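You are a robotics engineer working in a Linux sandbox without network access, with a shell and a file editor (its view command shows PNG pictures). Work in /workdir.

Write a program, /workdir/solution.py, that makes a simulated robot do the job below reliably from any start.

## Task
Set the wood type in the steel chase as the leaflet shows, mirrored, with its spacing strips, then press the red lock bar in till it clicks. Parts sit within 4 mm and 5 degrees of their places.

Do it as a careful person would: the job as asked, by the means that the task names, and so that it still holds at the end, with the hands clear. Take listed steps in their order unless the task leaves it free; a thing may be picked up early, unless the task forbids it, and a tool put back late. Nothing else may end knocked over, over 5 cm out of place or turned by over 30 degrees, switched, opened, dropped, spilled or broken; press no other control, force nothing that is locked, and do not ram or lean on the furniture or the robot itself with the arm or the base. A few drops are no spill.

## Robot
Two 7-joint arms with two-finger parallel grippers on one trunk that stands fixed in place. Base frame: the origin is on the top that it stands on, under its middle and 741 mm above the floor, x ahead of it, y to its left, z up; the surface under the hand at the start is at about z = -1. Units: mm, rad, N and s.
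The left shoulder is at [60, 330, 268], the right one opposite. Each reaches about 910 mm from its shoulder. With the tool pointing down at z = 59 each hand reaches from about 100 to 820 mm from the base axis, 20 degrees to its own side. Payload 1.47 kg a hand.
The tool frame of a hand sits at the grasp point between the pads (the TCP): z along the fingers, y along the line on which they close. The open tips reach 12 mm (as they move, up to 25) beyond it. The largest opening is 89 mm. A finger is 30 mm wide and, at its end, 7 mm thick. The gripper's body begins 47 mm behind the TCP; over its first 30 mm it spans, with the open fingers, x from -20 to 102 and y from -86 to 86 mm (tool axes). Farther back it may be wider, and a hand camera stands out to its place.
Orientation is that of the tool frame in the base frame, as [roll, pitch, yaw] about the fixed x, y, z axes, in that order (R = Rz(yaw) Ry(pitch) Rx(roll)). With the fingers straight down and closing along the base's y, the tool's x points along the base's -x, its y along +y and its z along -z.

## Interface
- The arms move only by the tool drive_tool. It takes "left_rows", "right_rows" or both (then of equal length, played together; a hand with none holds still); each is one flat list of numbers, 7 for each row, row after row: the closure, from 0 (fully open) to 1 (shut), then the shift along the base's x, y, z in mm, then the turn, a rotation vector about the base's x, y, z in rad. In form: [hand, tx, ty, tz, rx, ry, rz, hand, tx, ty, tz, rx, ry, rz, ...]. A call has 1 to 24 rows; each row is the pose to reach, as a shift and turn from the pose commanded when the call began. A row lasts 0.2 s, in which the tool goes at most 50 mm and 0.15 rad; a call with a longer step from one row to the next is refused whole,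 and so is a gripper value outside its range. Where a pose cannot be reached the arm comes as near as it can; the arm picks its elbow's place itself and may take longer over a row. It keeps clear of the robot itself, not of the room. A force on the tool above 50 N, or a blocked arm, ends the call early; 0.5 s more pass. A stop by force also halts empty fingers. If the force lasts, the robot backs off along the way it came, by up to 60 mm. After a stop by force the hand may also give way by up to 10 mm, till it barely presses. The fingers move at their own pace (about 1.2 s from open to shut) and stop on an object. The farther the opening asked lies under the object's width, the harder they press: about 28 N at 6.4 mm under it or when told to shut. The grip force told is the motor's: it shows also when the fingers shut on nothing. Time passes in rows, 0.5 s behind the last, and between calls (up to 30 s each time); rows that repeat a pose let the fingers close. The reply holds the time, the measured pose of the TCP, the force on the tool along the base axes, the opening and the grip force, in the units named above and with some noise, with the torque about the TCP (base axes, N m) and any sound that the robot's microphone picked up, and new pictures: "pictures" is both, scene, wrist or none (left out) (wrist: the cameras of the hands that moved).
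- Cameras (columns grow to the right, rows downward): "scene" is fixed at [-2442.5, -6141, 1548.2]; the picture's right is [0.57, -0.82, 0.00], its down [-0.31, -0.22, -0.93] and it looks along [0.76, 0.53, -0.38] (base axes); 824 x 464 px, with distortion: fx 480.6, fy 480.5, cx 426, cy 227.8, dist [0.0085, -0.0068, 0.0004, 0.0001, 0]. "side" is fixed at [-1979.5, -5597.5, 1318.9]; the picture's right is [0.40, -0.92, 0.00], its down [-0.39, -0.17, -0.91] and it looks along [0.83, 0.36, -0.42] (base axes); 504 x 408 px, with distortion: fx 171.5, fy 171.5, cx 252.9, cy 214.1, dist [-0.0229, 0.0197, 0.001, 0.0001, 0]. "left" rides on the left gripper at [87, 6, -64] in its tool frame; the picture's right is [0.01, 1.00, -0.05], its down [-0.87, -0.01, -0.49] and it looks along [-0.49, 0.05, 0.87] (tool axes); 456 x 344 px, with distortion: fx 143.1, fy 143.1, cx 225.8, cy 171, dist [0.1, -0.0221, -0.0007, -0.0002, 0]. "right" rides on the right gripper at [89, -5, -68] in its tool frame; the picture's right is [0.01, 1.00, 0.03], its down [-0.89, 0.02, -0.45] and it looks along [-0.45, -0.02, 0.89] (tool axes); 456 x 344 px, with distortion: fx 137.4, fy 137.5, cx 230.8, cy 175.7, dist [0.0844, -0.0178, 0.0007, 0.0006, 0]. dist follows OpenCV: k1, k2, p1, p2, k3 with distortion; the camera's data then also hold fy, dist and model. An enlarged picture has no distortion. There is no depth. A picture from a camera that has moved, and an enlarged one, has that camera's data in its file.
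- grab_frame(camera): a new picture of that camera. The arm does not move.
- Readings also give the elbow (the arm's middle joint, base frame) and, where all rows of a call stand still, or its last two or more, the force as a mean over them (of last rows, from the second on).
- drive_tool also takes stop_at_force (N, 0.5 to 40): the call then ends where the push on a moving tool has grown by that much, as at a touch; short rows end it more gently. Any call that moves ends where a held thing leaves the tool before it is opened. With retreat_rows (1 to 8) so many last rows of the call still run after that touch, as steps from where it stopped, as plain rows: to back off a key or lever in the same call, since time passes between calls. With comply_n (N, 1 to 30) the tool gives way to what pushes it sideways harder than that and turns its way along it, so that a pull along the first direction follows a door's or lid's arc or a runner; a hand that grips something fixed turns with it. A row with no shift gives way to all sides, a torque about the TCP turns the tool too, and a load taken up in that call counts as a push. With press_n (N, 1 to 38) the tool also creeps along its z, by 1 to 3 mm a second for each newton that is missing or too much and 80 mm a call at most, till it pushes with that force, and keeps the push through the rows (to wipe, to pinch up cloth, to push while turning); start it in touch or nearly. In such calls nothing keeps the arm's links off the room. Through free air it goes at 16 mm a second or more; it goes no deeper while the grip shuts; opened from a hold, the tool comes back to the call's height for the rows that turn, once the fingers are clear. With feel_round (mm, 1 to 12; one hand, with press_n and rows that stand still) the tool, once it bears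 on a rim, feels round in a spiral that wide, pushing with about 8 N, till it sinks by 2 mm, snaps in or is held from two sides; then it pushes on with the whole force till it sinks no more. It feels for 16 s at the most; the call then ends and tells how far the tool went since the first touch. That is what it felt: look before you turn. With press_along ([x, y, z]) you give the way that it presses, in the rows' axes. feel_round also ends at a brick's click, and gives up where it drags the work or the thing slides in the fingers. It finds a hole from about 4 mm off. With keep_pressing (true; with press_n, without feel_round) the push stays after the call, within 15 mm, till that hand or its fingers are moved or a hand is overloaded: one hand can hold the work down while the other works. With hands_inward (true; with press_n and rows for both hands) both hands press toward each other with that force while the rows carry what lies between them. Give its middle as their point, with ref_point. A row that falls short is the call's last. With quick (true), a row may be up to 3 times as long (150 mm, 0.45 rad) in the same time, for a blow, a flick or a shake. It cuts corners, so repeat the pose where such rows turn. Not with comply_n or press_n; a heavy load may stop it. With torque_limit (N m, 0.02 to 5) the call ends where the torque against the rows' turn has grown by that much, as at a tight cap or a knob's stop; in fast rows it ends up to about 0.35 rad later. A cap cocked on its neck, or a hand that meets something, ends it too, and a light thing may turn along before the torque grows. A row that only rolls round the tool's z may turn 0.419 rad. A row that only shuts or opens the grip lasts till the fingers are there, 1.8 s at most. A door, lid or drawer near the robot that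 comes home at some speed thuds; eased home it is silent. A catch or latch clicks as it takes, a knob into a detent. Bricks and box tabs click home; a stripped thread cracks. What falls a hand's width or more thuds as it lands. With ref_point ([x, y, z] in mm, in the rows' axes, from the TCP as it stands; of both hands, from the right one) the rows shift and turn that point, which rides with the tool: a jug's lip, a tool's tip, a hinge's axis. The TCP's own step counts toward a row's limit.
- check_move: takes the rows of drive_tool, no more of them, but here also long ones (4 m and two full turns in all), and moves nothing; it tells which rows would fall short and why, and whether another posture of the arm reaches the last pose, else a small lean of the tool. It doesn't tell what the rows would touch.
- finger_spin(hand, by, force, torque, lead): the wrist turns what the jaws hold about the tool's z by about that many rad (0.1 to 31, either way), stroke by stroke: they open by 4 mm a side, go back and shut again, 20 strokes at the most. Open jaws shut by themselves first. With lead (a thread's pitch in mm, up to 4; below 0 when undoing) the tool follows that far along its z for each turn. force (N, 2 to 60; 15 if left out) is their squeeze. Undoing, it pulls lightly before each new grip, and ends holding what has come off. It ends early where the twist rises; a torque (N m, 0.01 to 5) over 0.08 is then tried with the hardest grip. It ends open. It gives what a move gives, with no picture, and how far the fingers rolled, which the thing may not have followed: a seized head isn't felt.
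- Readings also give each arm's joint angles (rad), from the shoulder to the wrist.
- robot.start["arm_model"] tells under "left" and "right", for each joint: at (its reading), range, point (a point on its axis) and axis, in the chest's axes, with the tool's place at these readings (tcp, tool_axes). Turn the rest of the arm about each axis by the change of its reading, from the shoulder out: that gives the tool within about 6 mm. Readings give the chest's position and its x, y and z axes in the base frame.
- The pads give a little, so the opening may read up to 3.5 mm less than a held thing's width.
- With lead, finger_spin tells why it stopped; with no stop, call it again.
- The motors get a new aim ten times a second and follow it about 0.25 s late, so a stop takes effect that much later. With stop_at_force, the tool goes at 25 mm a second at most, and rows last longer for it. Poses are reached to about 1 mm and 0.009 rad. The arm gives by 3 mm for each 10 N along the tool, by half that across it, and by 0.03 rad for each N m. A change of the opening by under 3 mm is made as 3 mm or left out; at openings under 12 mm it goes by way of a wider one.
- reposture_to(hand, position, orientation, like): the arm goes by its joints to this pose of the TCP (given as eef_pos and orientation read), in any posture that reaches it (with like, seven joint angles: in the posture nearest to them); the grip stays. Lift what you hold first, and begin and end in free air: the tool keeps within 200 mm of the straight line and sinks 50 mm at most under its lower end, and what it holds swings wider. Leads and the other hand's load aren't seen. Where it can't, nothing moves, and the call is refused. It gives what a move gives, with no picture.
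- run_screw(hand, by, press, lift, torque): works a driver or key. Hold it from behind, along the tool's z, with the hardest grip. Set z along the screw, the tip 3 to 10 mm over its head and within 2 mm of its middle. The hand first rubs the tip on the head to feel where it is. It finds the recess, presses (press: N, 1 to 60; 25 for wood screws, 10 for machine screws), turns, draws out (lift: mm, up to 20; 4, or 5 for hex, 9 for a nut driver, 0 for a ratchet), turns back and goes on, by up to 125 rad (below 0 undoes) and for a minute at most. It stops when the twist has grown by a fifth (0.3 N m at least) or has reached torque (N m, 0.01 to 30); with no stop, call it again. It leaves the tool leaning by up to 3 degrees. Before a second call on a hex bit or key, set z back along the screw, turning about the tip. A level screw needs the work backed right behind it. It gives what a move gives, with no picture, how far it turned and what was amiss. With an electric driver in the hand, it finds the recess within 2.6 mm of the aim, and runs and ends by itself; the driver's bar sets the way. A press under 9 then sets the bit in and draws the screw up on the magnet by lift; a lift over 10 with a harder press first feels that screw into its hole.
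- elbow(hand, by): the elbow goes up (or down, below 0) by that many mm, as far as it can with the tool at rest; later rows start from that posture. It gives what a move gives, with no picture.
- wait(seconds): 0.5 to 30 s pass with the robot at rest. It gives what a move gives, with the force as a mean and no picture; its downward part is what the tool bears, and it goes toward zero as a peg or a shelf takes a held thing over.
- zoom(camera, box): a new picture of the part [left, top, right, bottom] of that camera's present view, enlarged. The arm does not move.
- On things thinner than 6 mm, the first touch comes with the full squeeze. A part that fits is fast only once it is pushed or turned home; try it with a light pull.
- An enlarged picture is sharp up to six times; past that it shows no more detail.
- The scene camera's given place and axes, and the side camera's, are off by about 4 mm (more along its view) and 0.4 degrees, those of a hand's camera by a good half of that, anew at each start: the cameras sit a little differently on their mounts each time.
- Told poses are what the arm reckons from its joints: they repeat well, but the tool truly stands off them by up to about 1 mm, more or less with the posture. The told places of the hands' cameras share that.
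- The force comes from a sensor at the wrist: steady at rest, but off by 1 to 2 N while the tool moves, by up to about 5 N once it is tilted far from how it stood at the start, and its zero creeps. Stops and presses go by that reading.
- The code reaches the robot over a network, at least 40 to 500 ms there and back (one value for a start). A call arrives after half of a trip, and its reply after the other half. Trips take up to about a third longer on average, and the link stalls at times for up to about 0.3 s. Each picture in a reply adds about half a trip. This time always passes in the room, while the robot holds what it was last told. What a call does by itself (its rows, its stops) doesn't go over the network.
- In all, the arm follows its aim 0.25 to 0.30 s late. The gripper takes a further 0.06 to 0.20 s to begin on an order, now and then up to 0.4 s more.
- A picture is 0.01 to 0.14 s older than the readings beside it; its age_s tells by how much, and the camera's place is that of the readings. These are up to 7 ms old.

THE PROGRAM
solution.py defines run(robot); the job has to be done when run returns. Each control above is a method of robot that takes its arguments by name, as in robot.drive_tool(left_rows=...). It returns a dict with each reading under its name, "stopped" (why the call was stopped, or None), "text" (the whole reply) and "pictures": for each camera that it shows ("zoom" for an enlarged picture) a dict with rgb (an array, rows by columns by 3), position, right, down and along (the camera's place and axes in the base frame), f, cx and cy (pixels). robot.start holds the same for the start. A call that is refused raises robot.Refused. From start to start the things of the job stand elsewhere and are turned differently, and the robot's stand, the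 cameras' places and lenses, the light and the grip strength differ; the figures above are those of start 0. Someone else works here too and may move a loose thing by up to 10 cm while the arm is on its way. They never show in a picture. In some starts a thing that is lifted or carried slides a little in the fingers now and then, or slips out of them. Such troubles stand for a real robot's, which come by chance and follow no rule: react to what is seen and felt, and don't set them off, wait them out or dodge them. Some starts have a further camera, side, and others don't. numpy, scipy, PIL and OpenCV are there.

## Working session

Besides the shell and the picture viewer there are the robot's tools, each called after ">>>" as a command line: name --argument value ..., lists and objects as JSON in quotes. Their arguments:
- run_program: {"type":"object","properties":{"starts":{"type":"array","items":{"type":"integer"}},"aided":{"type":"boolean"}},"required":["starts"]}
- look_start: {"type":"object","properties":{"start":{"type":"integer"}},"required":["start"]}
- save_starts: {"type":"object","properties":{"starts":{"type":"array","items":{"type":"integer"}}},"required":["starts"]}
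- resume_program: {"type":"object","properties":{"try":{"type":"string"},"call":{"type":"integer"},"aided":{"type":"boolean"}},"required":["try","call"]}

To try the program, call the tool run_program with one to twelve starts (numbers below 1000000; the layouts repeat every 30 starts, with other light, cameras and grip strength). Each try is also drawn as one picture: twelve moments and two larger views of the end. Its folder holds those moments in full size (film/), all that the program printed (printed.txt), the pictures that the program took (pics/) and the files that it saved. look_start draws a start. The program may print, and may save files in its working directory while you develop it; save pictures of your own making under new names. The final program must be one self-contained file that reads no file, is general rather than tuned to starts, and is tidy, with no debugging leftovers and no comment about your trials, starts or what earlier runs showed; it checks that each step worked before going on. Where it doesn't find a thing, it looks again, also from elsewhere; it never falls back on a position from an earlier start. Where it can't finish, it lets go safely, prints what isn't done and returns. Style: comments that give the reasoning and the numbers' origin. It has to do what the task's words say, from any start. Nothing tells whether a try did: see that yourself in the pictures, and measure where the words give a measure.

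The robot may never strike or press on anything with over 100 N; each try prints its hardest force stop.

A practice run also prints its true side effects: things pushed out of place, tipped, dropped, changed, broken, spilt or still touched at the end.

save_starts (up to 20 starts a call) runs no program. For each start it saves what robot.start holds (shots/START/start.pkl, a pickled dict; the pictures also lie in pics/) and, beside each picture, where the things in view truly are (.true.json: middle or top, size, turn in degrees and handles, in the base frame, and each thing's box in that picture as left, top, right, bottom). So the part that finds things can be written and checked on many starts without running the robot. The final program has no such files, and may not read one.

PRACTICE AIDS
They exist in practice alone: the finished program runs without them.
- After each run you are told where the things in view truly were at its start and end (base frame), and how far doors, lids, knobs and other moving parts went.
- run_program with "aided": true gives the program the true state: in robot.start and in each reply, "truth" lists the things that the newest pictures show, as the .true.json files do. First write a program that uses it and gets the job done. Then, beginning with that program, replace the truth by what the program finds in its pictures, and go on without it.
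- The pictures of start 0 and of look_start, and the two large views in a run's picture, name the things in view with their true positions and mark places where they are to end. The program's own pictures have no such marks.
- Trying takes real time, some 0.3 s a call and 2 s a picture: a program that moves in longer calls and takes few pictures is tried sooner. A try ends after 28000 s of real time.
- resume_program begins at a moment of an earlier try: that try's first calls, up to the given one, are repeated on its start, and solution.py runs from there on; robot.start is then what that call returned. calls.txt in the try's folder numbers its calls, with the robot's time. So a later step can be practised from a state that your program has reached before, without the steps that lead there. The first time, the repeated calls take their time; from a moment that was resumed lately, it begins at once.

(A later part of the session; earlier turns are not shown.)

```bash
cd /workdir && cat src/30_vision.py; cat dev/spy.py dev/drops.py dev/base.py dev/t38.py dev/sub.py dev/lg
```

```text
# --------------------------------------------------------------------------------------
# Pictures, and fitting a thing's outlines to them
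# --------------------------------------------------------------------------------------

def camera_pose(data):
    matrix = pose(*data["position"])
    axes = np.array([data["right"], data["down"], data["along"]]).T
    matrix[:3, :3] = Rotation.from_matrix(axes).as_matrix()
    return matrix


class Picture:
    """Enlarged tiles taken from one place, joined and white-balanced."""

    def __init__(self, tiles, arm):
        self.arm = arm
        self.told = camera_pose(tiles[-1])
        self.hand = hand_boxes(self.told @ inv(arm.mount), arm.gap)
        self.f = max(tile["f"] for tile in tiles)
        centres = [np.array([tile["cx"], tile["cy"]]) * self.f / tile["f"] for tile in tiles]
        self.centre = np.max(centres, 0)
        size = np.max([np.array(tile["rgb"].shape[1::-1]) * self.f / tile["f"] - centre
                       for tile, centre in zip(tiles, centres)], 0) + self.centre
        size = tuple(np.round(size).astype(int).tolist())
        self.rgb = np.full((size[1], size[0], 3), np.nan, np.float32)
        for tile, centre in zip(tiles, centres):
            warp = np.c_[np.eye(2) * self.f / tile["f"], self.centre - centre]
            rgb = cv2.warpAffine(tile["rgb"].astype(np.float32), warp, size, borderValue=(np.nan,) * 3)
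            new, old = np.isfinite(rgb[..., 0]), np.isfinite(self.rgb[..., 0])
            if (new & old).sum() > 100:  # each tile has an exposure of its own
                rgb *= (self.rgb[new & old].mean(0) + 1) / (rgb[new & old].mean(0) + 1)
            self.rgb[new] = rgb[new]
        # Table, chase, paper and robot are all grey, and they fill most of any picture.
        pixels = self.rgb[::4, ::4].reshape(-1, 3) + 1
        grey = pixels[(pixels.max(1) < 1.45 * pixels.min(1)) & (pixels.min(1) > 30) & (pixels.max(1) < 250)]
        if len(grey) > 100:
            self.rgb /= np.median(grey / grey.mean(1, keepdims=True), 0)
        light = self.rgb.mean(2)
        self.light = cv2.blur(np.nan_to_num(light), (61, 61)) / (cv2.blur(np.float32(light >= 0), (61, 61)) + 1e-6)

    @property
    def camera(self):
        return self.told @ self.arm.mount_error

    def project(self, points):
        """Pixels of points, and the pixels that a millimetre takes there."""
        seen = apply(inv(self.camera), points)
        scale = self.f / np.maximum(seen[..., 2], 1.0)
        return seen[..., :2] * scale[..., None] + self.centre, scale

    def visible(self, outline, where, blockers):
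        eye = self.camera[:3, 3]
        outline = silhouette(outline, apply(inv(where), eye))
        return outline[~hidden(eye, apply(where, outline["point"]), [*blockers, *self.hand])]

    def trace(self, outline, where):
        """An outline's pixels and scales, and its directions along and outward."""
        pixels, scale = self.project(apply(where, outline["point"]))
        along, outward = (self.project(apply(where, outline["point"] + 0.3 * way))[0] - pixels
                          for way in (outline["along"], outline["faces"][:, 0]))
        along /= norm(along, axis=1, keepdims=True) + 1e-9
        across = along[:, ::-1] * [1, -1]
        return pixels, scale, along, across * np.sign((outward * across).sum(1, keepdims=True))

    def sample(self, pixels, image=None):
        """Colours at a grid of pixels; not a number outside the picture."""
        image = self.rgb if image is None else image
        if not pixels.size:
            return np.zeros(pixels.shape[:2] + image.shape[2:])
        pixels = np.clip(pixels, -9, 9000).astype(np.float32)
        return cv2.remap(image, pixels, None, cv2.INTER_LINEAR, borderValue=(np.nan,) * 3)

    def tinted(self, tint, most=0.5):
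        """How much more of a tint there is at each pixel than in the grey around. A sheet fills
        its own surroundings, but is brighter than the exposure makes the table (about 110).
        Wood is told from red paint by its share of green, and metal from both by its darkest colour."""
        if tuple(tint) == SHEET:
            return np.clip((self.rgb @ np.float32(tint) - 120) / 100, 0, 0.7)
        if tuple(tint) == GREY:
            return self.rgb.min(2) / (self.light + 15) - 0.4
        rgb = np.minimum(self.rgb, self.rgb[..., [1, 1, 2]]) if tuple(tint) == WOOD else self.rgb
        return np.clip((rgb @ np.float32(tint) - self.light * float(sum(tint))) / (self.light + 15), -most, most)


class Edges:
    """Where a picture shows the outline of a thing that lies near a guessed pose."""

    def __init__(self, picture, outline, where, reach, glare):
        self.picture = picture
        pixels, scale, along, across = picture.trace(outline, where)
        spacing = np.maximum(reach * scale, 2.5) / 8
        line = pixels[:, None] + (np.arange(-12, 13) * spacing[:, None])[..., None] * across[:, None]
        width = (np.maximum(0.5 * scale, 0.7)[:, None] * along)[:, None]
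        rgb = np.mean([picture.sample(line + k * width) for k in (-1, -0.5, 0, 0.5, 1)], 0)
        seen = np.isfinite(rgb).all((1, 2))
        rgb = np.nan_to_num(rgb / (rgb.mean((1, 2), keepdims=True) + 15))
        change = (rgb[:, :-4] + rgb[:, 1:-3] - rgb[:, 3:-1] - rgb[:, 4:]) / 2
        # Where a top may glare white, a change of brightness counts a little as well.
        grey = np.where((outline["tint"] == GREY).all(1, keepdims=True), 1, 0.3 * glare)
        fall = np.maximum((change * outline["tint"][:, None]).sum(2), grey * np.abs(change.mean(2)))
        steps, rows = np.arange(-10, 11), np.arange(len(outline))[:, None]
        peak = 2 + np.argmax((fall * (1 - (steps / 12) ** 2))[:, 2:-2], 1)[:, None]
        weight = np.maximum(fall - 0.5 * fall[rows, peak], 0)
        hill = np.cumsum(weight == 0, 1)
        weight *= hill == hill[rows, peak]
        offset = weight @ steps / (weight.sum(1) + 1e-9) * spacing
        # Samples closer than the blur see only a part of an edge's contrast.
        strong = fall[rows, peak][:, 0] > 0.07 * np.minimum(spacing, 1)

        found = seen & strong
        self.features, self.counts = outline["feature"][found], np.bincount(outline["feature"][seen], minlength=6)
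        self.points, self.scale, self.across = outline["point"][found], scale[found], across[found]
        self.marks = (pixels + offset[:, None] * across)[found]

    def misses(self, where):
        """How far, in mm, the outline at this pose runs from the edges that were found."""
        pixels = self.picture.project(apply(where, self.points))[0]
        return ((pixels - self.marks) * self.across).sum(1) / self.scale

    def hits(self, where):
        return np.abs(self.misses(where)) < np.maximum(0.6, 0.9 / self.scale)


def adjust(pictures, outline, poses_for, spread, reaches, blockers=(), glare=False):
    """Fit unknowns, each expected within its spread of zero, so that the outline at the
    poses poses_for(unknowns) lies on the edges of the pictures. The search for edges
    narrows through reaches (mm); stray edges are weighted down."""
    spread = np.array(spread, float)
    x = np.zeros(len(spread))
    outlines = [picture.visible(outline, where, blockers) for picture, where in zip(pictures, poses_for(x))]
    for reach in reaches:
        edges = [Edges(*view, reach, glare) for view in zip(pictures, outlines, poses_for(x * spread))]

        def misses(y):
            return np.concatenate([e.misses(where) for e, where in zip(edges, poses_for(y * spread))])

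        base = misses(x)
        slopes = np.array([(misses(x + 0.01 * unit) - base) / 0.01 for unit in np.eye(len(x))]).T
        step = np.zeros(len(x))
        for width in (1, 0.5, 0.3, 0.2):
            weight = 4 / (1 + ((base + slopes @ step) / (width * reach)) ** 2)
            normal = slopes.T * weight
            step = np.linalg.solve(normal @ slopes + np.eye(len(x)), -normal @ base - x)
        x += step
    return x * spread, edges


class Fit:
    """The pose of a thing from pictures, given the spread of its shifts and turns about a
    pivot. score is the share of its visible outline that lies on an edge, weakest the same
    for the worst of its features, evidence the count of hits less misses, and seen the
    share of its outline that is in the best view."""

    def __init__(self, pictures, outline, guess, spread, reaches, blockers=(), glare=True, pivot=None):
        pivot = guess if pivot is None else pivot
        local = inv(pivot) @ guess
        change, edges = adjust(pictures, outline, lambda x: [pivot @ pose(*x) @ local] * len(pictures),
                               spread, reaches, blockers, glare)
        self.where = pivot @ pose(*change) @ local
        hits = sum(np.bincount(e.features[e.hits(self.where)], minlength=6) for e in edges)
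        counts = sum(e.counts for e in edges)
        self.evidence = 2 * hits.sum() - counts.sum()
        self.score = hits.sum() / max(counts.sum(), 20)
        self.weakest = (hits / np.maximum(counts, 1))[:5][counts[:5] >= 5].min(initial=self.score)
        self.seen = max(e.counts.sum() for e in edges) / (len(outline) / 2)
        # Wrong letters and wood grain reach a score of about 0.6, or miss a feature.
        self.worth = self.seen * max(self.score - 0.6, 0) / 0.4 * min(1, 0.2 + 2 * self.weakest)



def likely_places(pictures, kind, level, count):
    """Up to count poses at which the pictures, laid out as a map, are most like the key of
    a thing that lies on this level: tinted just inside its outline, and not just outside."""
    key, cell = moved(kind.key, inv(kind.key_middle)), 1.2 + kind.grain / 2.5
    eye = np.mean([picture.camera[:3, 3] for picture in pictures], 0)
    frame = pose(*eye[:2], level + kind.key_middle[2, 3], rz=yaw_of(pictures[0].camera))
    extent = 1.5 * eye[2] + max(apart(picture.camera, frame) for picture in pictures)
    steps = np.arange(-extent, extent, cell)
    grid = apply(frame, np.stack(np.meshgrid(steps, steps, 0), -1)[:, :, 0])
    maps = np.array([picture.sample(picture.project(grid)[0], picture.tinted(key["tint"][0]))
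                     for picture in pictures])
    # What stands above or below the level shifts from view to view, and fades in the sum.
    plan = np.nansum(maps, 0) / np.sqrt(np.maximum(np.isfinite(maps).sum(0), 1))
    plan = cv2.GaussianBlur(np.float32(plan), (0, 0), kind.grain / cell / 2)
    x, y, width, height = cv2.boundingRect(cv2.dilate(np.uint8(np.abs(plan) > 0.2), np.ones((7, 7))))
    if not width:
        return []
    plan, grid = plan[y:y + height, x:x + width], grid[y:y + height, x:x + width]

    radius = norm(key["point"], axis=1).max()
    size = int((radius + kind.grain) / cell) + 1
    turns = np.linspace(0, kind.period, int(kind.period * radius / (2.5 + kind.grain)) + 1, endpoint=False)
    answers = []
    for turn in turns:
        stencil = np.zeros((2 * size + 1,) * 2, np.float32)
        for sign in (1, -1):
            points = apply(pose(rz=turn), key["point"] - sign * kind.grain * key["faces"][:, 0])
            columns, rows = np.round(points[:, :2] / cell).astype(int).T + size
            np.add.at(stencil, (rows, columns), sign / len(key))
        answers.append(cv2.filter2D(plan, -1, stencil, borderType=cv2.BORDER_CONSTANT))
    answers = np.array(answers)
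    best = answers.max(0)
    peaks = sorted(zip(*np.nonzero((best > 0.08) & (best == cv2.dilate(best, np.ones((11, 11)))))),
                   key=lambda peak: -best[peak])
    # A key may not tell which way round its thing is.
    return [[pose(*grid[row, column], rz=turns[answers[:, row, column].argmax()] + yaw_of(frame) + half)
             @ inv(kind.key_middle) for half in np.arange(0, kind.period, np.pi)] for row, column in peaks[:count]]


def likely_poses(pictures, kind, seeds, place, solids):
    """Poses in any attitude at which the pictures are most like a part that has fallen onto the
    solids near a place on the table. Random poses, half of them flat, are varied for as long
    as that makes their outlines more tinted inside and less outside, and lets them rest on
    something. That finds the body; its ways up and the seeds then compete in the same manner."""
    rng = np.random.default_rng(0)
    outline = moved(kind.outline[::3], inv(kind.middle))
    points, faces = outline["point"], outline["faces"]
    on_body, grey = outline["feature"] > 0, (outline["tint"] == GREY).all(1)
    tints = outline["tint"][[on_body.argmax(), on_body.argmin()]]
    images = [cv2.GaussianBlur(np.dstack([picture.tinted(tint, 1) for tint in tints]), (0, 0), 1.5)
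              for picture in pictures]
    inner = np.array(list(itertools.product(*(np.linspace(-x, x, int(x / 8) + 2) for x in kind.size / 2 - 3))))
    levers = np.sqrt((kind.size ** 2).sum() - kind.size ** 2) / 2
    heights, origin = np.full((701, 701), place[2, 3], np.float32), place[:2, 3] - 350  # a map with 1 mm cells
    for corners in sorted((apply(frame, CUBE * half) for frame, half, _ in solids), key=lambda at: at[:, 2].max()):
        cv2.fillConvexPoly(heights, cv2.convexHull(np.int32(corners[:, :2] - origin)), corners[:, 2].max())

    def placed(poses, local):
        return local @ poses[:, :3, :3].transpose(0, 2, 1) + poses[:, None, :3, 3]

    def sunk(poses):
        inside = placed(poses, inner)
        cells = np.int32(inside[..., :2] - origin).clip(0, 700)
        return (heights[cells[..., 1], cells[..., 0]] - inside[..., 2]).max(1) + 3

    def rate(poses, depth):
        outward = np.where(on_body[:, None], depth * faces.sum(1), kind.grain * faces[:, 0])
        sides = [placed(poses, points + sign * outward) for sign in (-1, 1)]
        total = 0
        for picture, image in zip(pictures, images):
            eyes = np.einsum("nji,nj->ni", poses[:, :3, :3], picture.camera[:3, 3] - poses[:, :3, 3])
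            first, second = (eyes @ faces[:, i].T > (faces[:, i] * points).sum(1) for i in (0, 1))
            steep = eyes[:, 2:] - points[:, 2] > outline["lowest"].clip(None, 0) * norm(eyes, axis=1, keepdims=True)
            shows = (first != second) & (on_body | steep)
            samples = np.array([picture.sample(picture.project(side)[0], image) for side in sides])
            inside, outside = np.where(on_body, samples[..., 0], samples[..., 1])
            # Even pale wood has a tint of 0.25, and a stronger edge is no likelier the right one.
            step = np.where(grey, np.abs(inside - outside), inside - outside)
            merit = step.clip(0, 0.25) - (0.25 * on_body - inside).clip(0, 0.25)
            total += (np.nan_to_num(merit) * shows).mean(1)
        return total / len(pictures) - 0.003 * (np.abs(sunk(poses)) - 3).clip(0)

    def shaken(poses, shift, turn):
        changes = np.tile(np.eye(4), (len(poses), 1, 1))
        changes[:, :3, :3] = Rotation.from_rotvec(rng.normal(size=(len(poses), 3)) * turn).as_matrix()
        changes[:, :3, 3] = rng.normal(size=(len(poses), 3)) * shift
        return poses @ changes
< truncated lines 259-327 >
...*k):
            STATE['n'] += 1
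            try: rep = getattr(s.r, n)(**k)
            except s.r.Refused as e:
                log('  REFUSED', n, np.array(k.get('position', [])), e); raise
            STATE['t'] = rep.get('t', STATE['t'])
            if rep.get('truth') and n == 'zoom': TRUTH['now'] = rep['truth']
            if n != 'zoom':
                h = k.get('hand') or ('left' if 'left_rows' in k else 'right' if 'right_rows' in k else STATE['job'].busy.name)
                extra = ' '.join(f'{a}: {b}' for a, b in rep.items() if not a.startswith(('left', 'right', 'chest', 'head')) and a not in ('t', 'text', 'pictures', 'truth', 'stops so far') and b)
                if 'stopped' in extra: extra = rep['stopped'].split(';')[0] + ' '.join(f' {a}: {b}' for a, b in rep.items() if 'sound' in a or 'heard' in a)
                for junk in ('stopped: ', ' (left hand)', ' (right hand)', ' on the tool changed by as much as was asked'): extra = extra.replace(junk, '')
                log('  .', n[:5], h[0], len(k.get(h + '_rows', [])) // 7, np.array(rep[h + '_eef_pos']), 'F', np.array(rep[h + '_ft_force']), 'gap', rep[h + '_finger_gap'], extra or '')
            return rep
        return f
def wrap_method(cls, name, after=None):
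    old = getattr(cls, name)
    def new(self, *a, **k):
        if not after: log(name, *[getattr(x, 'name', '') for x in a]); STATE['depth'] += 1
        t0 = time.process_time()
        try: r = old(self, *a, **k)
        except (Trouble, GiveUp) as e:
            log('TROUBLE', name, e); raise
        finally:
            if not after: STATE['depth'] -= 1
        if after: after(self, r, *a)
        return r
    setattr(cls, name, new)
FITS = []
_fit = Fit.__init__
HELD = [0]
_look = Arm.look_at
def _look_new(self, p): HELD[0] = 0; return _look(self, p)
Arm.look_at = _look_new
def _fit_new(self, *a, **k): _fit(self, *a, **k); FITS.append(self); HELD[0] += 1; del FITS[:-60]
Fit.__init__ = _fit_new
def vs_truth(name, where):
    L = [t for t in TRUTH.get('now', []) if kname(t) == name]
    if not L: return ''
    c = apply(where, [0, 0, KINDS[name].size[2] / 2]); t = min(L, key=lambda t: norm(c - t['centre'])); f = 2 * np.pi / KINDS[name].period
    return f"err {c - t['centre']} {np.degrees(wrap((yaw_of(where) - np.radians(t['yaw']) - np.pi / 2 * (name == 'green strip')) * f) / f):.1f}deg tilt {t['tilt']}"
def fit_text(where):
    f = min(FITS, key=lambda f: np.abs(f.where - where)[:3, 3].max()); return f"score {f.score:.2f} weak {f.weakest:.2f} seen {f.seen:.2f}"
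def after_sight(self, r, arm, thing, *a):
    slot = next((s for s in self.slots if s.part is thing), None)
    log('sight', arm.name[0], thing.name, six(thing.where), fit_text(thing.where), vs_truth(thing.name, thing.where),
        'MISFIT ' + str(np.array(self.misfit(slot)) * [1, 1, 1, 57.3, 57.3]) if slot and apart(thing.where, self.chase.where) < 110 else '')
def after_held(self, r, arm):
    log('held', arm.held.name, 'tips', apply(inv(arm.hold), [0, 0, tip_reach(arm.gap)]), 'axis', inv(arm.hold)[:2, 2] * 1000, f'yaw {inv(arm.hold)[1, 0] * 1000:.0f}', fit_text(max(FITS[-HELD[0]:], key=lambda f: f.evidence).where), vs_truth(arm.held.name, arm.tool @ arm.hold))
def after_inspect(self, r, thing, place):
    f = max([g for g in LASTM if thing.where is None or norm(((g.where - thing.where) @ thing.kind.middle)[:3, 3]) < 6] or LASTM, key=lambda g: g.evidence)
    log('inspected', thing.name, r, six(thing.where) if thing.where is not None else 'NONE', f'lean {lean_of(f.where):.2f} score {f.score:.2f} ev {f.evidence} seen {f.seen:.2f}', vs_truth(thing.name, f.where))
LASTM = []
wrap_method(Bench, 'measure', lambda s, r, *a: LASTM.append(r))
wrap_method(Bench, 'inspect', after_inspect)
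wrap_method(Job, 'review', lambda s, r: log('REVIEWED', *[f'{x.name[0]}{s.misfit(x)[0]:+.1f}{s.misfit(x)[1]:+.1f}' for x in s.filled()]))
wrap_method(Bench, 'sight', after_sight); wrap_method(Bench, 'sight_held', after_held)
wrap_method(Bench, 'calibrate', lambda s, r, arm: log('CAL', arm.name, 'table', round(arm.table, 2), six(arm.mount_error)))
wrap_method(Bench, 'recognise', lambda s, r, *a: log('recognised; missing', [t.name for t in s.things if t.where is None]))
wrap_method(Job, 'choose_grip', lambda s, r, *a: log('grip', r[0].name, 'tilt', round(lean_of(r[1].tool @ DOWN), 2), 'width', r[1].width, 'gap', r[1].gap, np.array(r[1].tips)))
_round = Bench.look_round
def _round_new(self, place):
    pics = _round(self, place); LASTM.clear()
    pickle.dump(dict(place=place, n=STATE['n'], arm=self.busy.name, count=len(pics), table=self.busy.table, error=self.busy.mount_error, gap=self.busy.gap, truth=TRUTH.get('now'),
                     wheres=[t.where if t is not self.busy.held else None for t in self.things], slots=[(self.things.index(x.part) if x.part else None, x.offset) for x in self.slots]), open(f"round{STATE['n']}.pkl", 'wb'))
    return pics
Bench.look_round = _round_new
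for n in ('search', 'survey', 'park', 'inspect'): wrap_method(Bench, n)
for n in ('pick', 'set_in', 'set_aside', 'push_home', 'lock', 'review', 'stand_down'): wrap_method(Job, n)
_init = Job.__init__
def _init_new(self, robot): pickle.dump({k: ({c: p for c, p in v.items() if c in ('left', 'right')} if k == 'pictures' else v) for k, v in robot.start.items()}, open('start.pkl', 'wb')); STATE['job'] = self; _init(self, robot)
Job.__init__ = _init_new
_run = run
_print = print
def print(*a, **k):
    if 'file' in k: return _print(*a, **k)
    if str(a[0]).startswith('Trying'): log('PRINT', *a); RETRY.append(a[0][14:].replace('the ', '').replace(' out of fingers', '').replace('had to be looked for', 'sought'))
    else: _print(*[str(x)[:70] if 'Giving' in str(x) else x for x in a])
RETRY = []
def run(robot):
    t0 = time.time()
    try: _run(Spy(robot))
    except Exception: log(traceback.format_exc()); print('CRASH', traceback.format_exc()[-300:])
    log('real', round(time.time() - t0), 'cpu', round(time.process_time()))
    print('R:', *[f'{k}x{len(list(g))}'.replace('x1', '') for k, g in itertools.groupby(RETRY)][:14])
    print('set', sum(s.offset is not None for s in STATE['job'].slots), 'real', round(time.time() - t0), 'cpu', round(time.process_time()))


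# stress test: parts are dropped on purpose
_set_in = Job.set_in; DROPPED = set(); RNG = [None]
def _drop(self, arm, slot):
    if RNG[0] is None: RNG[0] = np.random.default_rng(int(abs(self.chase.where[0, 3]) + SALT))
    rng = RNG[0]
    if id(slot) in DROPPED or rng.random() > 0.45:
        DROPPED.add(id(slot)); return _set_in(self, arm, slot)
    DROPPED.add(id(slot)); part = arm.held
    for _ in range(30):
        mode = rng.choice(['table', 'forme', 'onto'], p=[.4, .4, .2]); turn = pose(rz=rng.uniform(-3.1, 3.1))
        if mode == 'table':
            P = self.free_places(part); s = rng.choice([-1, 1])
            at = raised(P[rng.integers(min(len(P), 400))], 55) @ (pose(ry=s * 1.0) if part.name in TYPE else pose(rx=s * 1.1))
        elif mode == 'forme': at = self.chase.where @ pose(rng.uniform(-100, 100), rng.uniform(-80, 85), HOVER + 4) @ turn
        else:
            L = [t for t in self.lying() if t.name in TYPE and not self.in_chase(t, t.where)]
            at = pose(*rng.normal(size=2) * 15, HOVER) @ L[rng.integers(len(L))].where @ turn
        if self.room_at(arm, [at @ inv(arm.hold)], arm.gap + 10, hover=0)[0] > .8: break
    else: return _set_in(self, arm, slot)
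    self.travel(arm, at @ inv(arm.hold))
    arm.held = part.where = None; arm.set_gap(arm.gap + 12); log('DROP', part.name, mode, six(at))
    arm.drive(arm.aim @ pose(z=-25))
    raise Trouble(f"DROP {part.name[:5]}")
Job.set_in = _drop
SALT = 1
import sys,glob,types
sys.path.insert(0,'/workdir/dev')
from data import *
for f in sorted(glob.glob('/workdir/src/*.py')): exec(compile(open(f).read(),f,'exec'))
np.set_printoptions(suppress=True,precision=2,linewidth=200)
def arms_for(run):
    s=int(run.split('start')[1]); f=f'/workdir/runs/{run}/start.pkl'; st=pickle.load(open(f if glob.glob(f) else f'/workdir/shots/{s}/start.pkl','rb'))
    r=types.SimpleNamespace(start=st)
    return {n:Arm(r,n) for n in('left','right')}
def tpose(t): return pose(t['centre'][0],t['centre'][1],t['foot_top_z'][0],rz=np.radians(t['yaw']))
def draw(pic,outline,where,scale=1,im=None,blockers=(),reach=1.5):
    if im is None: im=cv2.resize(np.clip(np.nan_to_num(pic.rgb)*1.3,0,255).astype(np.uint8),None,fx=scale,fy=scale,interpolation=cv2.INTER_CUBIC)
    e=Edges(pic,pic.visible(outline,where,blockers),where,reach,True)
    for p in pic.project(apply(where,silhouette(outline,apply(inv(where),pic.camera[:3,3]))['point']))[0]:
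        if np.abs(p).max()<5000: cv2.circle(im,tuple(np.round((p+.5)*scale-.5).astype(int).tolist()),1,(255,0,255),-1)
    for p,h in zip(e.marks,e.hits(where)): cv2.circle(im,tuple(np.round((p+.5)*scale-.5).astype(int).tolist()),1,(0,255,0) if h else (255,255,0),-1)
    return im
def survey_pics(run):
    d=load(run);A=arms_for(run)
    L=[e for e in d['log'] if e['tag']=='survey']
    return [Picture([a['data'],b['data']],A[a['arm']]) for a,b in zip(L[::2],L[1::2])],d['truth'],A
def u8(rgb,g=1.3): return np.clip(np.nan_to_num(rgb)*g,0,255).astype(np.uint8)
def kname(t):
    n=t['name']
    if 'letter' in n: return n[-1].upper()
    for k,v in(('star','star'),('green','green strip'),('brown','brown strip'),('lock','lock bar'),('chase','chase'),('leaflet','leaflet'),('tin','tin'),('proof','proof pad')):
        if k in n: return v
def kpose(t): return tpose(t)@pose(rz=np.pi/2*(kname(t)=='green strip'))
def layout(s):
    T={}
    for f in glob.glob(f'/workdir/shots/{s}/pics/*.true.json'):
        j=json.load(open(f))
        for t in (j if isinstance(j,list) else j.get('things',[])):
            if 'centre' in t and kname(t): T[t['name'],tuple(t['centre'])]=t
    return list(T.values())
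def tile(run,n):
    p=f'/workdir/runs/{run}/pics/{n:03d}_zoom' if isinstance(n,int) else n[:-5]
    d=json.load(open(p+'.json')); d['rgb']=cv2.imread(p+'.png')[...,::-1].copy(); return d
def tiles_of(run): return sorted(glob.glob(f'/workdir/runs/{run}/pics/*_zoom.json'))
def run_survey(run):
    A=arms_for(run); F=tiles_of(run)[:28]
    return [Picture([tile(run,a),tile(run,b)],A['left' if i<7 else 'right']) for i,(a,b) in enumerate(zip(F[::2],F[1::2]))],A
def call_tile(run,n):
    """the zoom picture of spy call number n"""
    L=[l for l in open(f'/workdir/runs/{run}/log.txt') if l[0]=='[']
    other={int(l[1:].split()[0]) for l in L if ' . ' in l[:22] or 'REFUSED' in l}
    k=sum(1 for i in range(1,n) if i not in other)
    return tile(run,sorted(tiles_of(run),key=lambda f:int(f.split('/')[-1].split('_')[0]))[k])
import re
def nums(s): return [float(x) for x in re.findall(r'-?\d+\.?\d*',s)]
def logged_pic(run,n):
    A=arms_for(run);last={};arm=None
    for l in open(f'/workdir/runs/{run}/log.txt'):
        if l[0]!='[' or int(l[1:].split()[0])>=n: break
        b=l[11:].split()
        if b[0]=='CAL': v=nums(l[11:]); A[b[1]].mount_error=pose(*v[1:4],*np.array(v[4:7])/1000)
        if b[0]=='.': arm=A['left' if b[2]=='l' else 'right']; arm.gap=float(b[b.index('gap')+1])
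        if b[0]=='sight': v=nums(l[l.index('[',11):]); last[l[11:l.index('[',11)].strip()[8:]]=pose(*v[:3],*np.array(v[3:6])/1000)
    return Picture([call_tile(run,n)],arm),last
def job_at(run,n):
    """the job's state and pictures at the look_round that ended with call n"""
    d=pickle.load(open(f'/workdir/runs/{run}/round{n}.pkl','rb')); s=int(run.split('start')[1])
    f=f'/workdir/runs/{run}/start.pkl'
    st=pickle.load(open(f if glob.glob(f) else f'/workdir/shots/{s}/start.pkl','rb'))
    J=Job(types.SimpleNamespace(start=st)); a=J.arms[d['arm']=='right']; J.busy=a
    for b in J.arms:
        b.table=d['table']; b.tool=b.aim=b.from_polar(b.side*1.9,380,ALOFT,b.side*np.pi/2); b.joints=b.solve(b.tool)[0][0]
    a.mount_error=d['error']; a.gap=d['gap']
    for t,w in zip(J.things,d['wheres']): t.where=w
    for x,(i,o) in zip(J.slots,d['slots']): x.part=None if i is None else J.things[i]; x.offset=o
    L=[l for l in open(f'/workdir/runs/{run}/log.txt') if l[0]=='[']
    other={int(l[1:].split()[0]) for l in L if ' . ' in l[:22] or 'REFUSED' in l}
    Z=[i for i in range(1,n+1) if i not in other][-2*d['count']:]
    pics=[Picture([call_tile(run,i),call_tile(run,j)],a) for i,j in zip(Z[::2],Z[1::2])]
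    return J,pics,d
def showfit(J,pic,thing,f,scale=1): return draw(pic,J.outline_of(thing,f.where),f.where,scale,blockers=J.blockers(thing))
def why(J,arm,joints,in_hand,but=()):
    centres, radii = arm.balls(joints, in_hand); other=J.arms[arm is J.arms[0]]
    oc,orr=other.balls(other.joints[None], hand_balls(other.gap)[:7]); out=[]
    d=norm(centres[:,:,None]-oc[:,None],axis=-1)-radii[:,None]-orr; out.append((d.min()/30,'other',np.unravel_index(d.argmin(),d.shape)))
    d=norm(centres[:,10:,None]-centres[:,None,:5],axis=-1)-radii[10:,None]-radii[:5]; out.append((d.min()/15,'self',np.unravel_index(d.argmin(),d.shape)))
    ob=[(s,15,f'foot{i}') for i,s in enumerate(J.feet())]+[(drum(pose(*other.shoulder[:2]),62,360),45,'column')]+[(s,30 if t.kind.size[2]>40 else 8,t.name) for t in J.lying(*but) for s in t.solids()]
    for s,c,n in ob:
        d=box_distance(centres[:,5:],s)-radii[5:]; i=np.unravel_index(d.argmin(),d.shape); out.append((d.min()/c,n,(i[0],i[1]+5)))
    return [(round(float(a),2),b,tuple(map(int,c))) for a,b,c in sorted(out,key=lambda o:o[0])[:3]]
def empty_job(chase,s=21):
    J=Job(types.SimpleNamespace(start=pickle.load(open(f'/workdir/shots/{s}/start.pkl','rb')))); J.chase.where=chase; J.busy=J.arms[0]
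    for b in J.arms:
        b.table=chase[2,3]; b.tool=b.aim=b.from_polar(b.side*1.9,380,ALOFT,b.side*np.pi/2); b.joints=b.solve(b.tool)[0][0]
    return J
from base import *
J,pics,d=job_at('025_start22',842)
for slot in J.slots[:]:
    out=[]
    for arm in J.arms:
        for g in setting_grips(KINDS[slot.name]):
            r=J.room_at_slot(arm,slot,g.tool,g.width)
            if r>-.5 :
                out.append(f"{arm.name[0]}{g.tool[0,0]:+.0f},{g.tool[0,2]:+.1f},{g.tips[0]:.0f}:{r:.2f}")
                if slot.name=='W':
                    t=J.chase.where@raised(slot.seat,42)@g.tool; q=arm.solve(t)[0]
                    print('   ',out[-1],why(J,arm,q,hand_balls(49),[J.chase,*J.parts]),arm.ease(q))
    print(slot.name,*out)
def sub(p,a,b):
    p='/workdir/'+p; s=open(p).read(); assert s.count(a)==1,(p,a,s.count(a)); open(p,'w').write(s.replace(a,b))
def between(p,a,z,b):
    p='/workdir/'+p; s=open(p).read(); assert s.count(a)==1,(p,a,s.count(a)); i=s.index(a); j=s.index(z,i) if z else len(s); open(p,'w').write(s[:i]+b+s[j:])
#!/bin/bash
# lg run [from [to]] : compact log
awk -v a=${2:-0} -v b=${3:-99999} '{n=substr($0,2,4)+0; if ($0 ~ /^\[/ && n>=a && n<=b) print}' /workdir/runs/$1/log.txt | sed 's/stops so far.*//' | grep -v 'off aim' | grep -v '\. repos.*gap [0-9.]* *$' | sed 's/  */ /g; s/\[ /[/g' | cut -c1-${W:-200}
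```

```bash
cd /workdir && W=170 dev/lg 025_start26 705 745 | head -80
```

```text
[708 1190] . drive r 2 [226.1 -298.6 63.4] F [0.1 -0.5 0.4] gap 24.3 
[708 1190] DROP lock bar table [200. -325. 48.94] [524. 1265. 2064.]
[709 1191] . drive r 1 [241.2 -283.1 74.8] F [0.2 -0.1 0.5] gap 24.3 
[709 1191] PRINT Trying again: DROP lock .
[709 1191] search lock bar 
[709 1191] inspect lock bar 
[719 1201] recognised; missing []
[719 1201] inspected lock bar True [212.78 -312.31 5.94] [738. 1752. 1752.] lean 1.55 score 0.92 ev 238 seen 0.67 err [-0.71 0.02 -0.69] 0.3deg tilt 90
[719 1201] pick lock bar
[719 1201] grip right tilt 1.57 width 12.0 gap 25.0 [0. 0. 17.]
[721 1208] sight r lock bar [213.31 -312.49 6.28] [740. 1750. 1750.] score 0.93 weak 0.68 seen 0.57 err [-0.16 -0.18 0.29] 0.1deg tilt 90 
[722 1212] . drive r 20 [225.3 -315.8 40. ] F [0.3 -0.1 0.5] gap 24.3 
[723 1214] . drive r 2 [225.1 -315.7 39.9] F [-0.1 0. 0.7] gap 12.2 
[724 1214] held lock bar tips [0.16 11.06 5.84] axis [432.17 -901.79] yaw -432 score 0.96 weak 0.91 seen 0.37 err [-0.01 0.19 0.39] -0.3deg tilt 91
[725 1216] . drive r 5 [232.7 -323.5 82.3] F [0.2 -0.3 -1.4] gap 12.2 
[725 1216] set_aside right
[730 1224] held lock bar tips [-0.16 11.67 5.62] axis [433.04 -901.37] yaw -433 score 0.96 weak 0.91 seen 0.37 err [0.18 -0.94 0.58] 0.0deg tilt 36
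[731 1228] . drive r 18 [95.8 -136. 26.9] F [0.4 -0.9 -0.7] gap 12.2 
[732 1230] . drive r 2 [95.9 -136.1 26.5] F [0.1 -0.4 0.2] gap 24.3 
[733 1231] . drive r 6 [75.4 -131.4 68.4] F [0.4 -0.3 0.7] gap 24.3 
[733 1231] pick lock bar
[733 1231] grip left tilt 0.0 width 12 gap 20 [0 -4 15]
[733 1231] park right
[734 1231] REFUSED reposture_to [75.09 -240.89 68.43] it found no way there; nothing moved
[734 1231] TROUBLE park the right arm has no clear way
[734 1231] TROUBLE pick the right arm has no clear way
[734 1231] PRINT Trying again: the right arm has no clear way.
[734 1231] pick lock bar
[734 1231] grip left tilt 0.0 width 12 gap 20 [0 -4 15]
[734 1231] park right
[735 1231] REFUSED reposture_to [75.09 -240.89 68.43] it found no way there; nothing moved
[735 1231] TROUBLE park the right arm has no clear way
[735 1231] TROUBLE pick the right arm has no clear way
[735 1231] PRINT Trying again: the right arm has no clear way.
[735 1231] pick lock bar
[735 1231] grip left tilt 0.0 width 12 gap 20 [0 -4 15]
[735 1231] park right
[736 1231] REFUSED reposture_to [75.09 -240.89 68.43] it found no way there; nothing moved
[736 1231] TROUBLE park the right arm has no clear way
[736 1231] TROUBLE pick the right arm has no clear way
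[736 1231] PRINT Trying again: the right arm has no clear way.
[736 1231] pick lock bar
[736 1231] grip left tilt 0.0 width 12 gap 20 [0 -4 15]
[736 1231] park right
[737 1231] REFUSED reposture_to [75.09 -240.89 68.43] it found no way there; nothing moved
[737 1231] TROUBLE park the right arm has no clear way
[737 1231] TROUBLE pick the right arm has no clear way
[737 1231] PRINT Trying again: the right arm has no clear way.
[737 1231] pick lock bar
[737 1231] grip left tilt 0.0 width 12 gap 20 [0 -4 15]
[737 1231] park right
[738 1231] REFUSED reposture_to [75.09 -240.89 68.43] it found no way there; nothing moved
[738 1231] TROUBLE park the right arm has no clear way
[738 1231] TROUBLE pick the right arm has no clear way
[738 1231] PRINT Trying again: the right arm has no clear way.
[738 1231] pick lock bar
[738 1231] grip left tilt 0.0 width 12 gap 20 [0 -4 15]
[738 1231] park right
[739 1231] REFUSED reposture_to [75.09 -240.89 68.43] it found no way there; nothing moved
[739 1231] TROUBLE park the right arm has no clear way
[739 1231] TROUBLE pick the right arm has no clear way
[739 1231] PRINT Trying again: the right arm has no clear way.
[739 1231] pick lock bar
[739 1231] grip left tilt 0.0 width 12 gap 20 [0 -4 15]
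[739 1231] park right
[740 1231] REFUSED reposture_to [75.09 -240.89 68.43] it found no way there; nothing moved
[740 1231] TROUBLE park the right arm has no clear way
[740 1231] TROUBLE pick the right arm has no clear way
[740 1231] PRINT Trying again: the right arm has no clear way.
[740 1231] pick lock bar
[740 1231] grip left tilt 0.0 width 12 gap 20 [0 -4 15]
[740 1231] park right
[741 1231] REFUSED reposture_to [75.09 -240.89 68.43] it found no way there; nothing moved
[741 1231] TROUBLE park the right arm has no clear way
[741 1231] TROUBLE pick the right arm has no clear way
[741 1231] PRINT Trying again: the right arm has no clear way.
[741 1231] pick lock bar
[741 1231] grip left tilt 0.0 width 12 gap 20 [0 -4 15]
[741 1231] park right
[742 1231] REFUSED reposture_to [75.09 -240.89 68.43] it found no way there; nothing moved
```

```bash
cd /workdir && grep -h REFUSED runs/02*/log.txt | sed 's/.*\] //' | sed 's/[0-9.]\+/N/g' | sort | uniq -c | sort -rn | head; sed -n 722,737p runs/025_start26/calls.txt | cut -c1-330
```

```text
    147 it found no way there; nothing moved
722 1212.2 s drive_tool
723 1213.8 s drive_tool
724 1213.9 s zoom
725 1215.6 s drive_tool
726 1219.1 s reposture_to
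727 1220.7 s reposture_to
728 1222.5 s reposture_to
729 1223.8 s reposture_to
730 1223.8 s zoom
731 1228.1 s drive_tool
732 1229.5 s drive_tool
733 1231.3 s drive_tool
```

```bash
cd /workdir && W=150 dev/lg 025_start22 885 975 | grep -v '\. drive' | grep -v TROUBLE | head -70; cd dev; python t38.py
```

```text
[885 1751] held W tips [0.26 -0.57 7.96] axis [-1.64 147.91] yaw -989 score 0.99 weak 0.98 seen 0.88 err [-1.09 0.33 0.86] -0.5deg tilt 0
[886 1753] set_aside left
[888 1755] held W tips [0.18 -1.13 8.24] axis [-1.2 148.49] yaw -989 score 0.93 weak 0.90 seen 0.93 err [-1.14 0.43 0.48] -0.0deg tilt 0
[891 1764] pick W
[891 1764] grip left tilt 0.0 width 42 gap 55 [0. 0. 13.5]
[896 1771] sight l W [125.27 73.86 -0.02] [0. 1. 0.] score 0.99 weak 0.99 seen 0.96 err [-0.71 -0.14 0.48] 0.0deg tilt 0 
[899 1778] held W tips [0.69 0.32 13.52] axis [12.07 0.62] yaw 7 score 0.98 weak 0.97 seen 0.87 err [-1.32 0.33 0.61] -0.4deg tilt 0
[900 1780] set_in left W
[903 1784] REFUSED reposture_to [207.44 -262.58 79.78] it found no way there; nothing moved
[904 1784] REFUSED reposture_to [207.44 -262.58 79.78] it found no way there; nothing moved
[905 1784] REFUSED reposture_to [207.44 -262.58 79.78] it found no way there; nothing moved
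[905 1784] PRINT Trying again: the left arm has no clear way.
[905 1784] set_in left W
[906 1784] REFUSED reposture_to [207.44 -262.58 79.78] it found no way there; nothing moved
[907 1784] REFUSED reposture_to [207.44 -262.58 79.78] it found no way there; nothing moved
[908 1784] REFUSED reposture_to [207.44 -262.58 79.78] it found no way there; nothing moved
[908 1784] PRINT Trying again: the left arm has no clear way.
[908 1784] set_aside left
[911 1794] held W tips [0.78 0.29 13.82] axis [12.8 1.64] yaw 6 score 0.98 weak 0.97 seen 0.93 err [-0.74 -0.4 -0.19] 0.0deg tilt 1
[914 1802] pick W
[914 1802] grip left tilt 0.0 width 44.0 gap 57.0 [0 0 6]
[917 1807] sight l W [175.13 -24.88 0.06] [0. -0. -0.] score 1.00 weak 1.00 seen 1.00 err [-0.87 0.11 0.56] -0.0deg tilt 0 
[920 1814] held W tips [0.5 -0.84 6.28] axis [-0.15 -5.28] yaw -1000 score 0.98 weak 0.96 seen 0.91 err [-1.29 -0.02 0.68] -0.4deg tilt 0
[921 1817] set_aside left
[923 1818] held W tips [0.45 -0.65 6.29] axis [0.68 -5.4 ] yaw -1000 score 0.96 weak 0.94 seen 0.90 err [-1.42 0.39 0.07] -0.9deg tilt 0
[926 1827] pick W
[926 1827] grip left tilt 0.0 width 44.0 gap 57.0 [0 0 6]
[929 1830] sight l W [174.73 -25.52 0.07] [0. -0. 3.] score 0.99 weak 0.99 seen 1.00 err [-1.27 0.47 0.57] -0.8deg tilt 0 
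[932 1837] held W tips [0.03 -0.17 6.93] axis [1.01 -4.77] yaw -1000 score 0.96 weak 0.94 seen 0.91 err [-0.63 0.31 0.33] -0.1deg tilt 0
[933 1840] set_aside left
[935 1841] held W tips [0.41 0.15 6.51] axis [0.66 -1.29] yaw -1000 score 0.97 weak 0.95 seen 0.87 err [-1.68 0.24 -0.15] -0.2deg tilt 0
[938 1850] pick W
[938 1850] grip left tilt 0.0 width 44.0 gap 57.0 [0 0 6]
[941 1852] sight l W [175.11 -24.99 -0.04] [0. -0. 5.] score 1.00 weak 1.00 seen 0.99 err [-0.89 0. 0.46] -0.7deg tilt 0 
[944 1860] held W tips [0.2 -0.66 6.27] axis [1.43 -5.22] yaw -1000 score 0.96 weak 0.94 seen 0.91 err [-1.16 -0.11 0.59] 0.0deg tilt 0
[945 1862] set_aside left
[947 1864] held W tips [0.53 -0.64 6.41] axis [0.89 -3.31] yaw -1000 score 0.97 weak 0.95 seen 0.87 err [-1.69 -0.31 -0.05] -0.0deg tilt 0
[950 1873] pick W
[950 1873] grip left tilt 0.0 width 44.0 gap 57.0 [0 0 6]
[953 1875] sight l W [174.92 -25.28 0.1 ] [0. -0. 1.] score 0.99 weak 0.99 seen 1.00 err [-1.08 -0.28 0.6 ] 0.0deg tilt 0 
[956 1883] held W tips [0.25 -0.45 5.91] axis [0.56 -4.58] yaw -1000 score 0.97 weak 0.96 seen 0.86 err [-1.63 -0.51 0.75] -0.2deg tilt 0
[957 1885] set_aside left
[959 1887] held W tips [0.29 -0.65 5.91] axis [1.24 -6.8 ] yaw -1000 score 0.96 weak 0.94 seen 0.91 err [-0.45 0.48 0.45] -0.2deg tilt 0
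[962 1895] pick W
[962 1895] grip left tilt 0.0 width 44.0 gap 57.0 [0 0 6]
[965 1898] sight l W [174.81 -25.43 0.02] [0. -0. -1.] score 0.99 weak 0.99 seen 1.00 err [-1.19 0.56 0.52] -0.0deg tilt 0 
[968 1906] held W tips [0.5 -0.53 5.9 ] axis [-1.02 -3.65] yaw -1000 score 0.98 weak 0.96 seen 0.92 err [-0.91 0.52 0.66] -0.6deg tilt 0
[969 1908] set_aside left
[971 1910] held W tips [0.1 -0.53 5.88] axis [-0.1 -3.47] yaw -1000 score 0.96 weak 0.94 seen 0.90 err [-0.5 0.61 0.28] -0.1deg tilt 0
[974 1918] pick W
[974 1918] grip left tilt 0.0 width 44.0 gap 57.0 [0 0 6]
green strip l+1,+0.0,0:1.00 l+1,+0.0,-45:1.00 l+1,+0.0,45:1.00 l+1,+0.5,9:1.00 l+1,-0.5,-9:1.00 l+1,-0.7,-9:0.61 l-1,+0.0,0:1.00 l-1,+0.0,-45:1.00 l-1,+0.0,45:1.00 l-1,-0.7,-9:0.80 l-1,-0.5,-9:1.00 l-1,+0.5,9:1.00 r+1,+0.0,0:0.67 r+1,+0.0,-45:0.02 r+1,+0.0,45:1.00 r+1,-0.5,-9:1.00 r+1,-0.7,-9:0.61 r-1,+0.0,0:0.67 r-1,+0.0,-45:0.02 r-1,+0.0,45:0.89 r-1,-0.7,-9:0.01 r-1,-0.5,-9:0.19
brown strip l+1,+0.0,0:1.00 l+1,+0.0,-45:1.00 l+1,+0.0,45:1.00 l+1,+0.7,9:0.41 l+1,-0.5,-9:1.00 l-1,+0.0,0:0.12 l-1,+0.0,-45:0.17 l-1,+0.0,45:0.08 l-1,+0.7,9:0.43 r+1,+0.0,0:0.79 r+1,+0.0,-45:1.00 r+1,+0.0,45:0.44 r+1,+0.7,9:0.12 r+1,+0.5,9:0.40 r+1,-0.5,-9:0.57 r+1,-0.7,-9:1.00 r-1,+0.0,0:0.79 r-1,+0.0,-45:1.00 r-1,+0.0,45:0.44 r-1,-0.7,-9:0.33 r-1,-0.5,-9:0.57 r-1,+0.5,9:1.00 r-1,+0.7,9:0.86
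Y l+1,+0.0,0:1.00 l+1,+0.7,9:0.41 l+1,-0.5,-9:1.00 l-1,+0.0,0:0.14 l-1,+0.7,9:0.63 r+1,+0.0,0:1.00 r+1,+0.7,9:0.12 r+1,+0.5,9:0.35 r+1,-0.5,-9:0.41 r+1,-0.7,-9:0.58 r-1,+0.0,0:1.00 r-1,-0.7,-9:0.49 r-1,-0.5,-9:0.41 r-1,+0.5,9:1.00 r-1,+0.7,9:1.00
R l+1,+0.0,0:1.00 l+1,+0.7,9:0.41 l+1,-0.5,-9:1.00 l-1,+0.0,0:0.10 l-1,+0.7,9:0.41 r+1,+0.0,0:0.80 r+1,+0.7,9:0.13 r+1,+0.5,9:0.41 r+1,-0.5,-9:0.30 r+1,-0.7,-9:0.70 r-1,+0.0,0:0.80 r-1,-0.7,-9:0.46 r-1,-0.5,-9:0.30 r-1,+0.5,9:1.00 r-1,+0.7,9:1.00
R l+1,+0.0,0:1.00 l+1,+0.7,9:0.19 l+1,-0.5,-9:0.66 l-1,+0.0,0:0.07 l-1,+0.7,9:0.19 r+1,+0.0,0:0.46 r+1,+0.7,9:0.15 r+1,+0.5,9:0.48 r+1,-0.5,-9:0.30 r+1,-0.7,-9:0.93 r-1,+0.0,0:0.46 r-1,-0.7,-9:0.41 r-1,-0.5,-9:0.30 r-1,+0.5,9:1.00 r-1,+0.7,9:1.00
U l+1,+0.0,2:1.00 l-1,+0.0,2:0.04 r+1,+0.0,2:0.19 r+1,+0.7,9:0.17 r+1,+0.5,9:0.56 r+1,-0.5,-9:0.41 r+1,-0.7,-9:1.00 r-1,+0.0,2:0.19 r-1,-0.7,-9:0.36 r-1,-0.5,-9:0.41 r-1,+0.5,9:1.00 r-1,+0.7,9:1.00
C l+1,+0.0,2:1.00 l-1,+0.0,2:0.02 r+1,+0.0,2:0.02 r+1,+0.7,9:0.20 r+1,+0.5,9:0.66 r+1,-0.5,-9:0.55 r+1,-0.7,-9:1.00 r-1,+0.0,2:0.02 r-1,-0.7,-9:0.31 r-1,-0.5,-9:0.55 r-1,+0.5,9:1.00 r-1,+0.7,9:1.00
brown strip l+1,+0.0,0:1.00 l+1,+0.0,-45:1.00 l+1,+0.0,45:1.00 l+1,+0.7,9:0.06 l+1,-0.5,-9:0.86 l-1,+0.7,9:0.06 r+1,+0.0,-45:0.20 r+1,+0.5,9:0.23 r-1,+0.0,-45:0.20 r-1,+0.5,9:1.00 r-1,+0.7,9:0.87
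star l+1,+0.0,0:1.00 l+1,+0.7,9:0.01 l+1,-0.5,-9:1.00 l+1,-0.7,-9:0.24 l-1,+0.7,9:0.01 r+1,+0.0,0:0.25 r+1,+0.5,9:0.16 r-1,+0.0,0:0.25 r-1,+0.5,9:1.00 r-1,+0.7,9:1.00
K l+1,+0.0,0:1.00 l+1,+0.7,9:0.03 l+1,-0.5,-9:0.82 l-1,+0.7,9:0.03 r+1,+0.5,9:0.21 r-1,+0.5,9:1.00 r-1,+0.7,9:1.00
E l+1,+0.0,4:1.00 l+1,-0.5,-9:0.59 r+1,+0.5,9:0.28 r-1,+0.5,9:1.00 r-1,+0.7,9:1.00
E l+1,+0.0,4:1.00 r+1,+0.7,9:0.01 r+1,+0.5,9:0.36 r-1,+0.5,9:1.00 r-1,+0.7,9:1.00
    l+1,+0.0,0:0.72 [(0.82, 'column', (0, 40)), (2.43, 'other', (0, 9, 3)), (2.56, 'foot3', (0, 6))] [3.59]
    r+1,+0.7,9:0.04 [(4.55, 'foot8', (0, 40)), (5.15, 'self', (0, 0, 1)), (5.68, 'leaflet', (0, 19))] [0.2]
    r+1,+0.5,9:0.49 [(3.75, 'foot8', (0, 40)), (4.31, 'self', (0, 0, 1)), (5.85, 'leaflet', (0, 19))] [0.65]
    r+1,-0.7,-9:-0.00 [(1.82, 'foot8', (0, 40)), (4.83, 'A', (0, 10)), (5.69, 'leaflet', (0, 19))] [0.14]
    r-1,-0.7,-9:0.20 [(1.82, 'foot8', (0, 19)), (5.69, 'leaflet', (0, 40)), (5.7, 'self', (0, 8, 0))] [0.14]
    r-1,+0.5,9:0.49 [(3.75, 'foot8', (0, 19)), (5.85, 'leaflet', (0, 40)), (5.92, 'leaflet', (0, 40))] [0.8]
    r-1,+0.7,9:1.00 [(4.55, 'foot8', (0, 19)), (5.68, 'leaflet', (0, 40)), (5.7, 'leaflet', (0, 40))] [2.05]
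W l+1,+0.0,0:0.72 r+1,+0.7,9:0.04 r+1,+0.5,9:0.49 r+1,-0.7,-9:-0.00 r-1,-0.7,-9:0.20 r-1,+0.5,9:0.49 r-1,+0.7,9:1.00
lock bar l+1,+0.0,0:0.75 l+1,-0.5,-9:-0.07 r+1,+0.5,9:0.10 r-1,+0.5,9:1.00 r-1,+0.7,9:1.00
```

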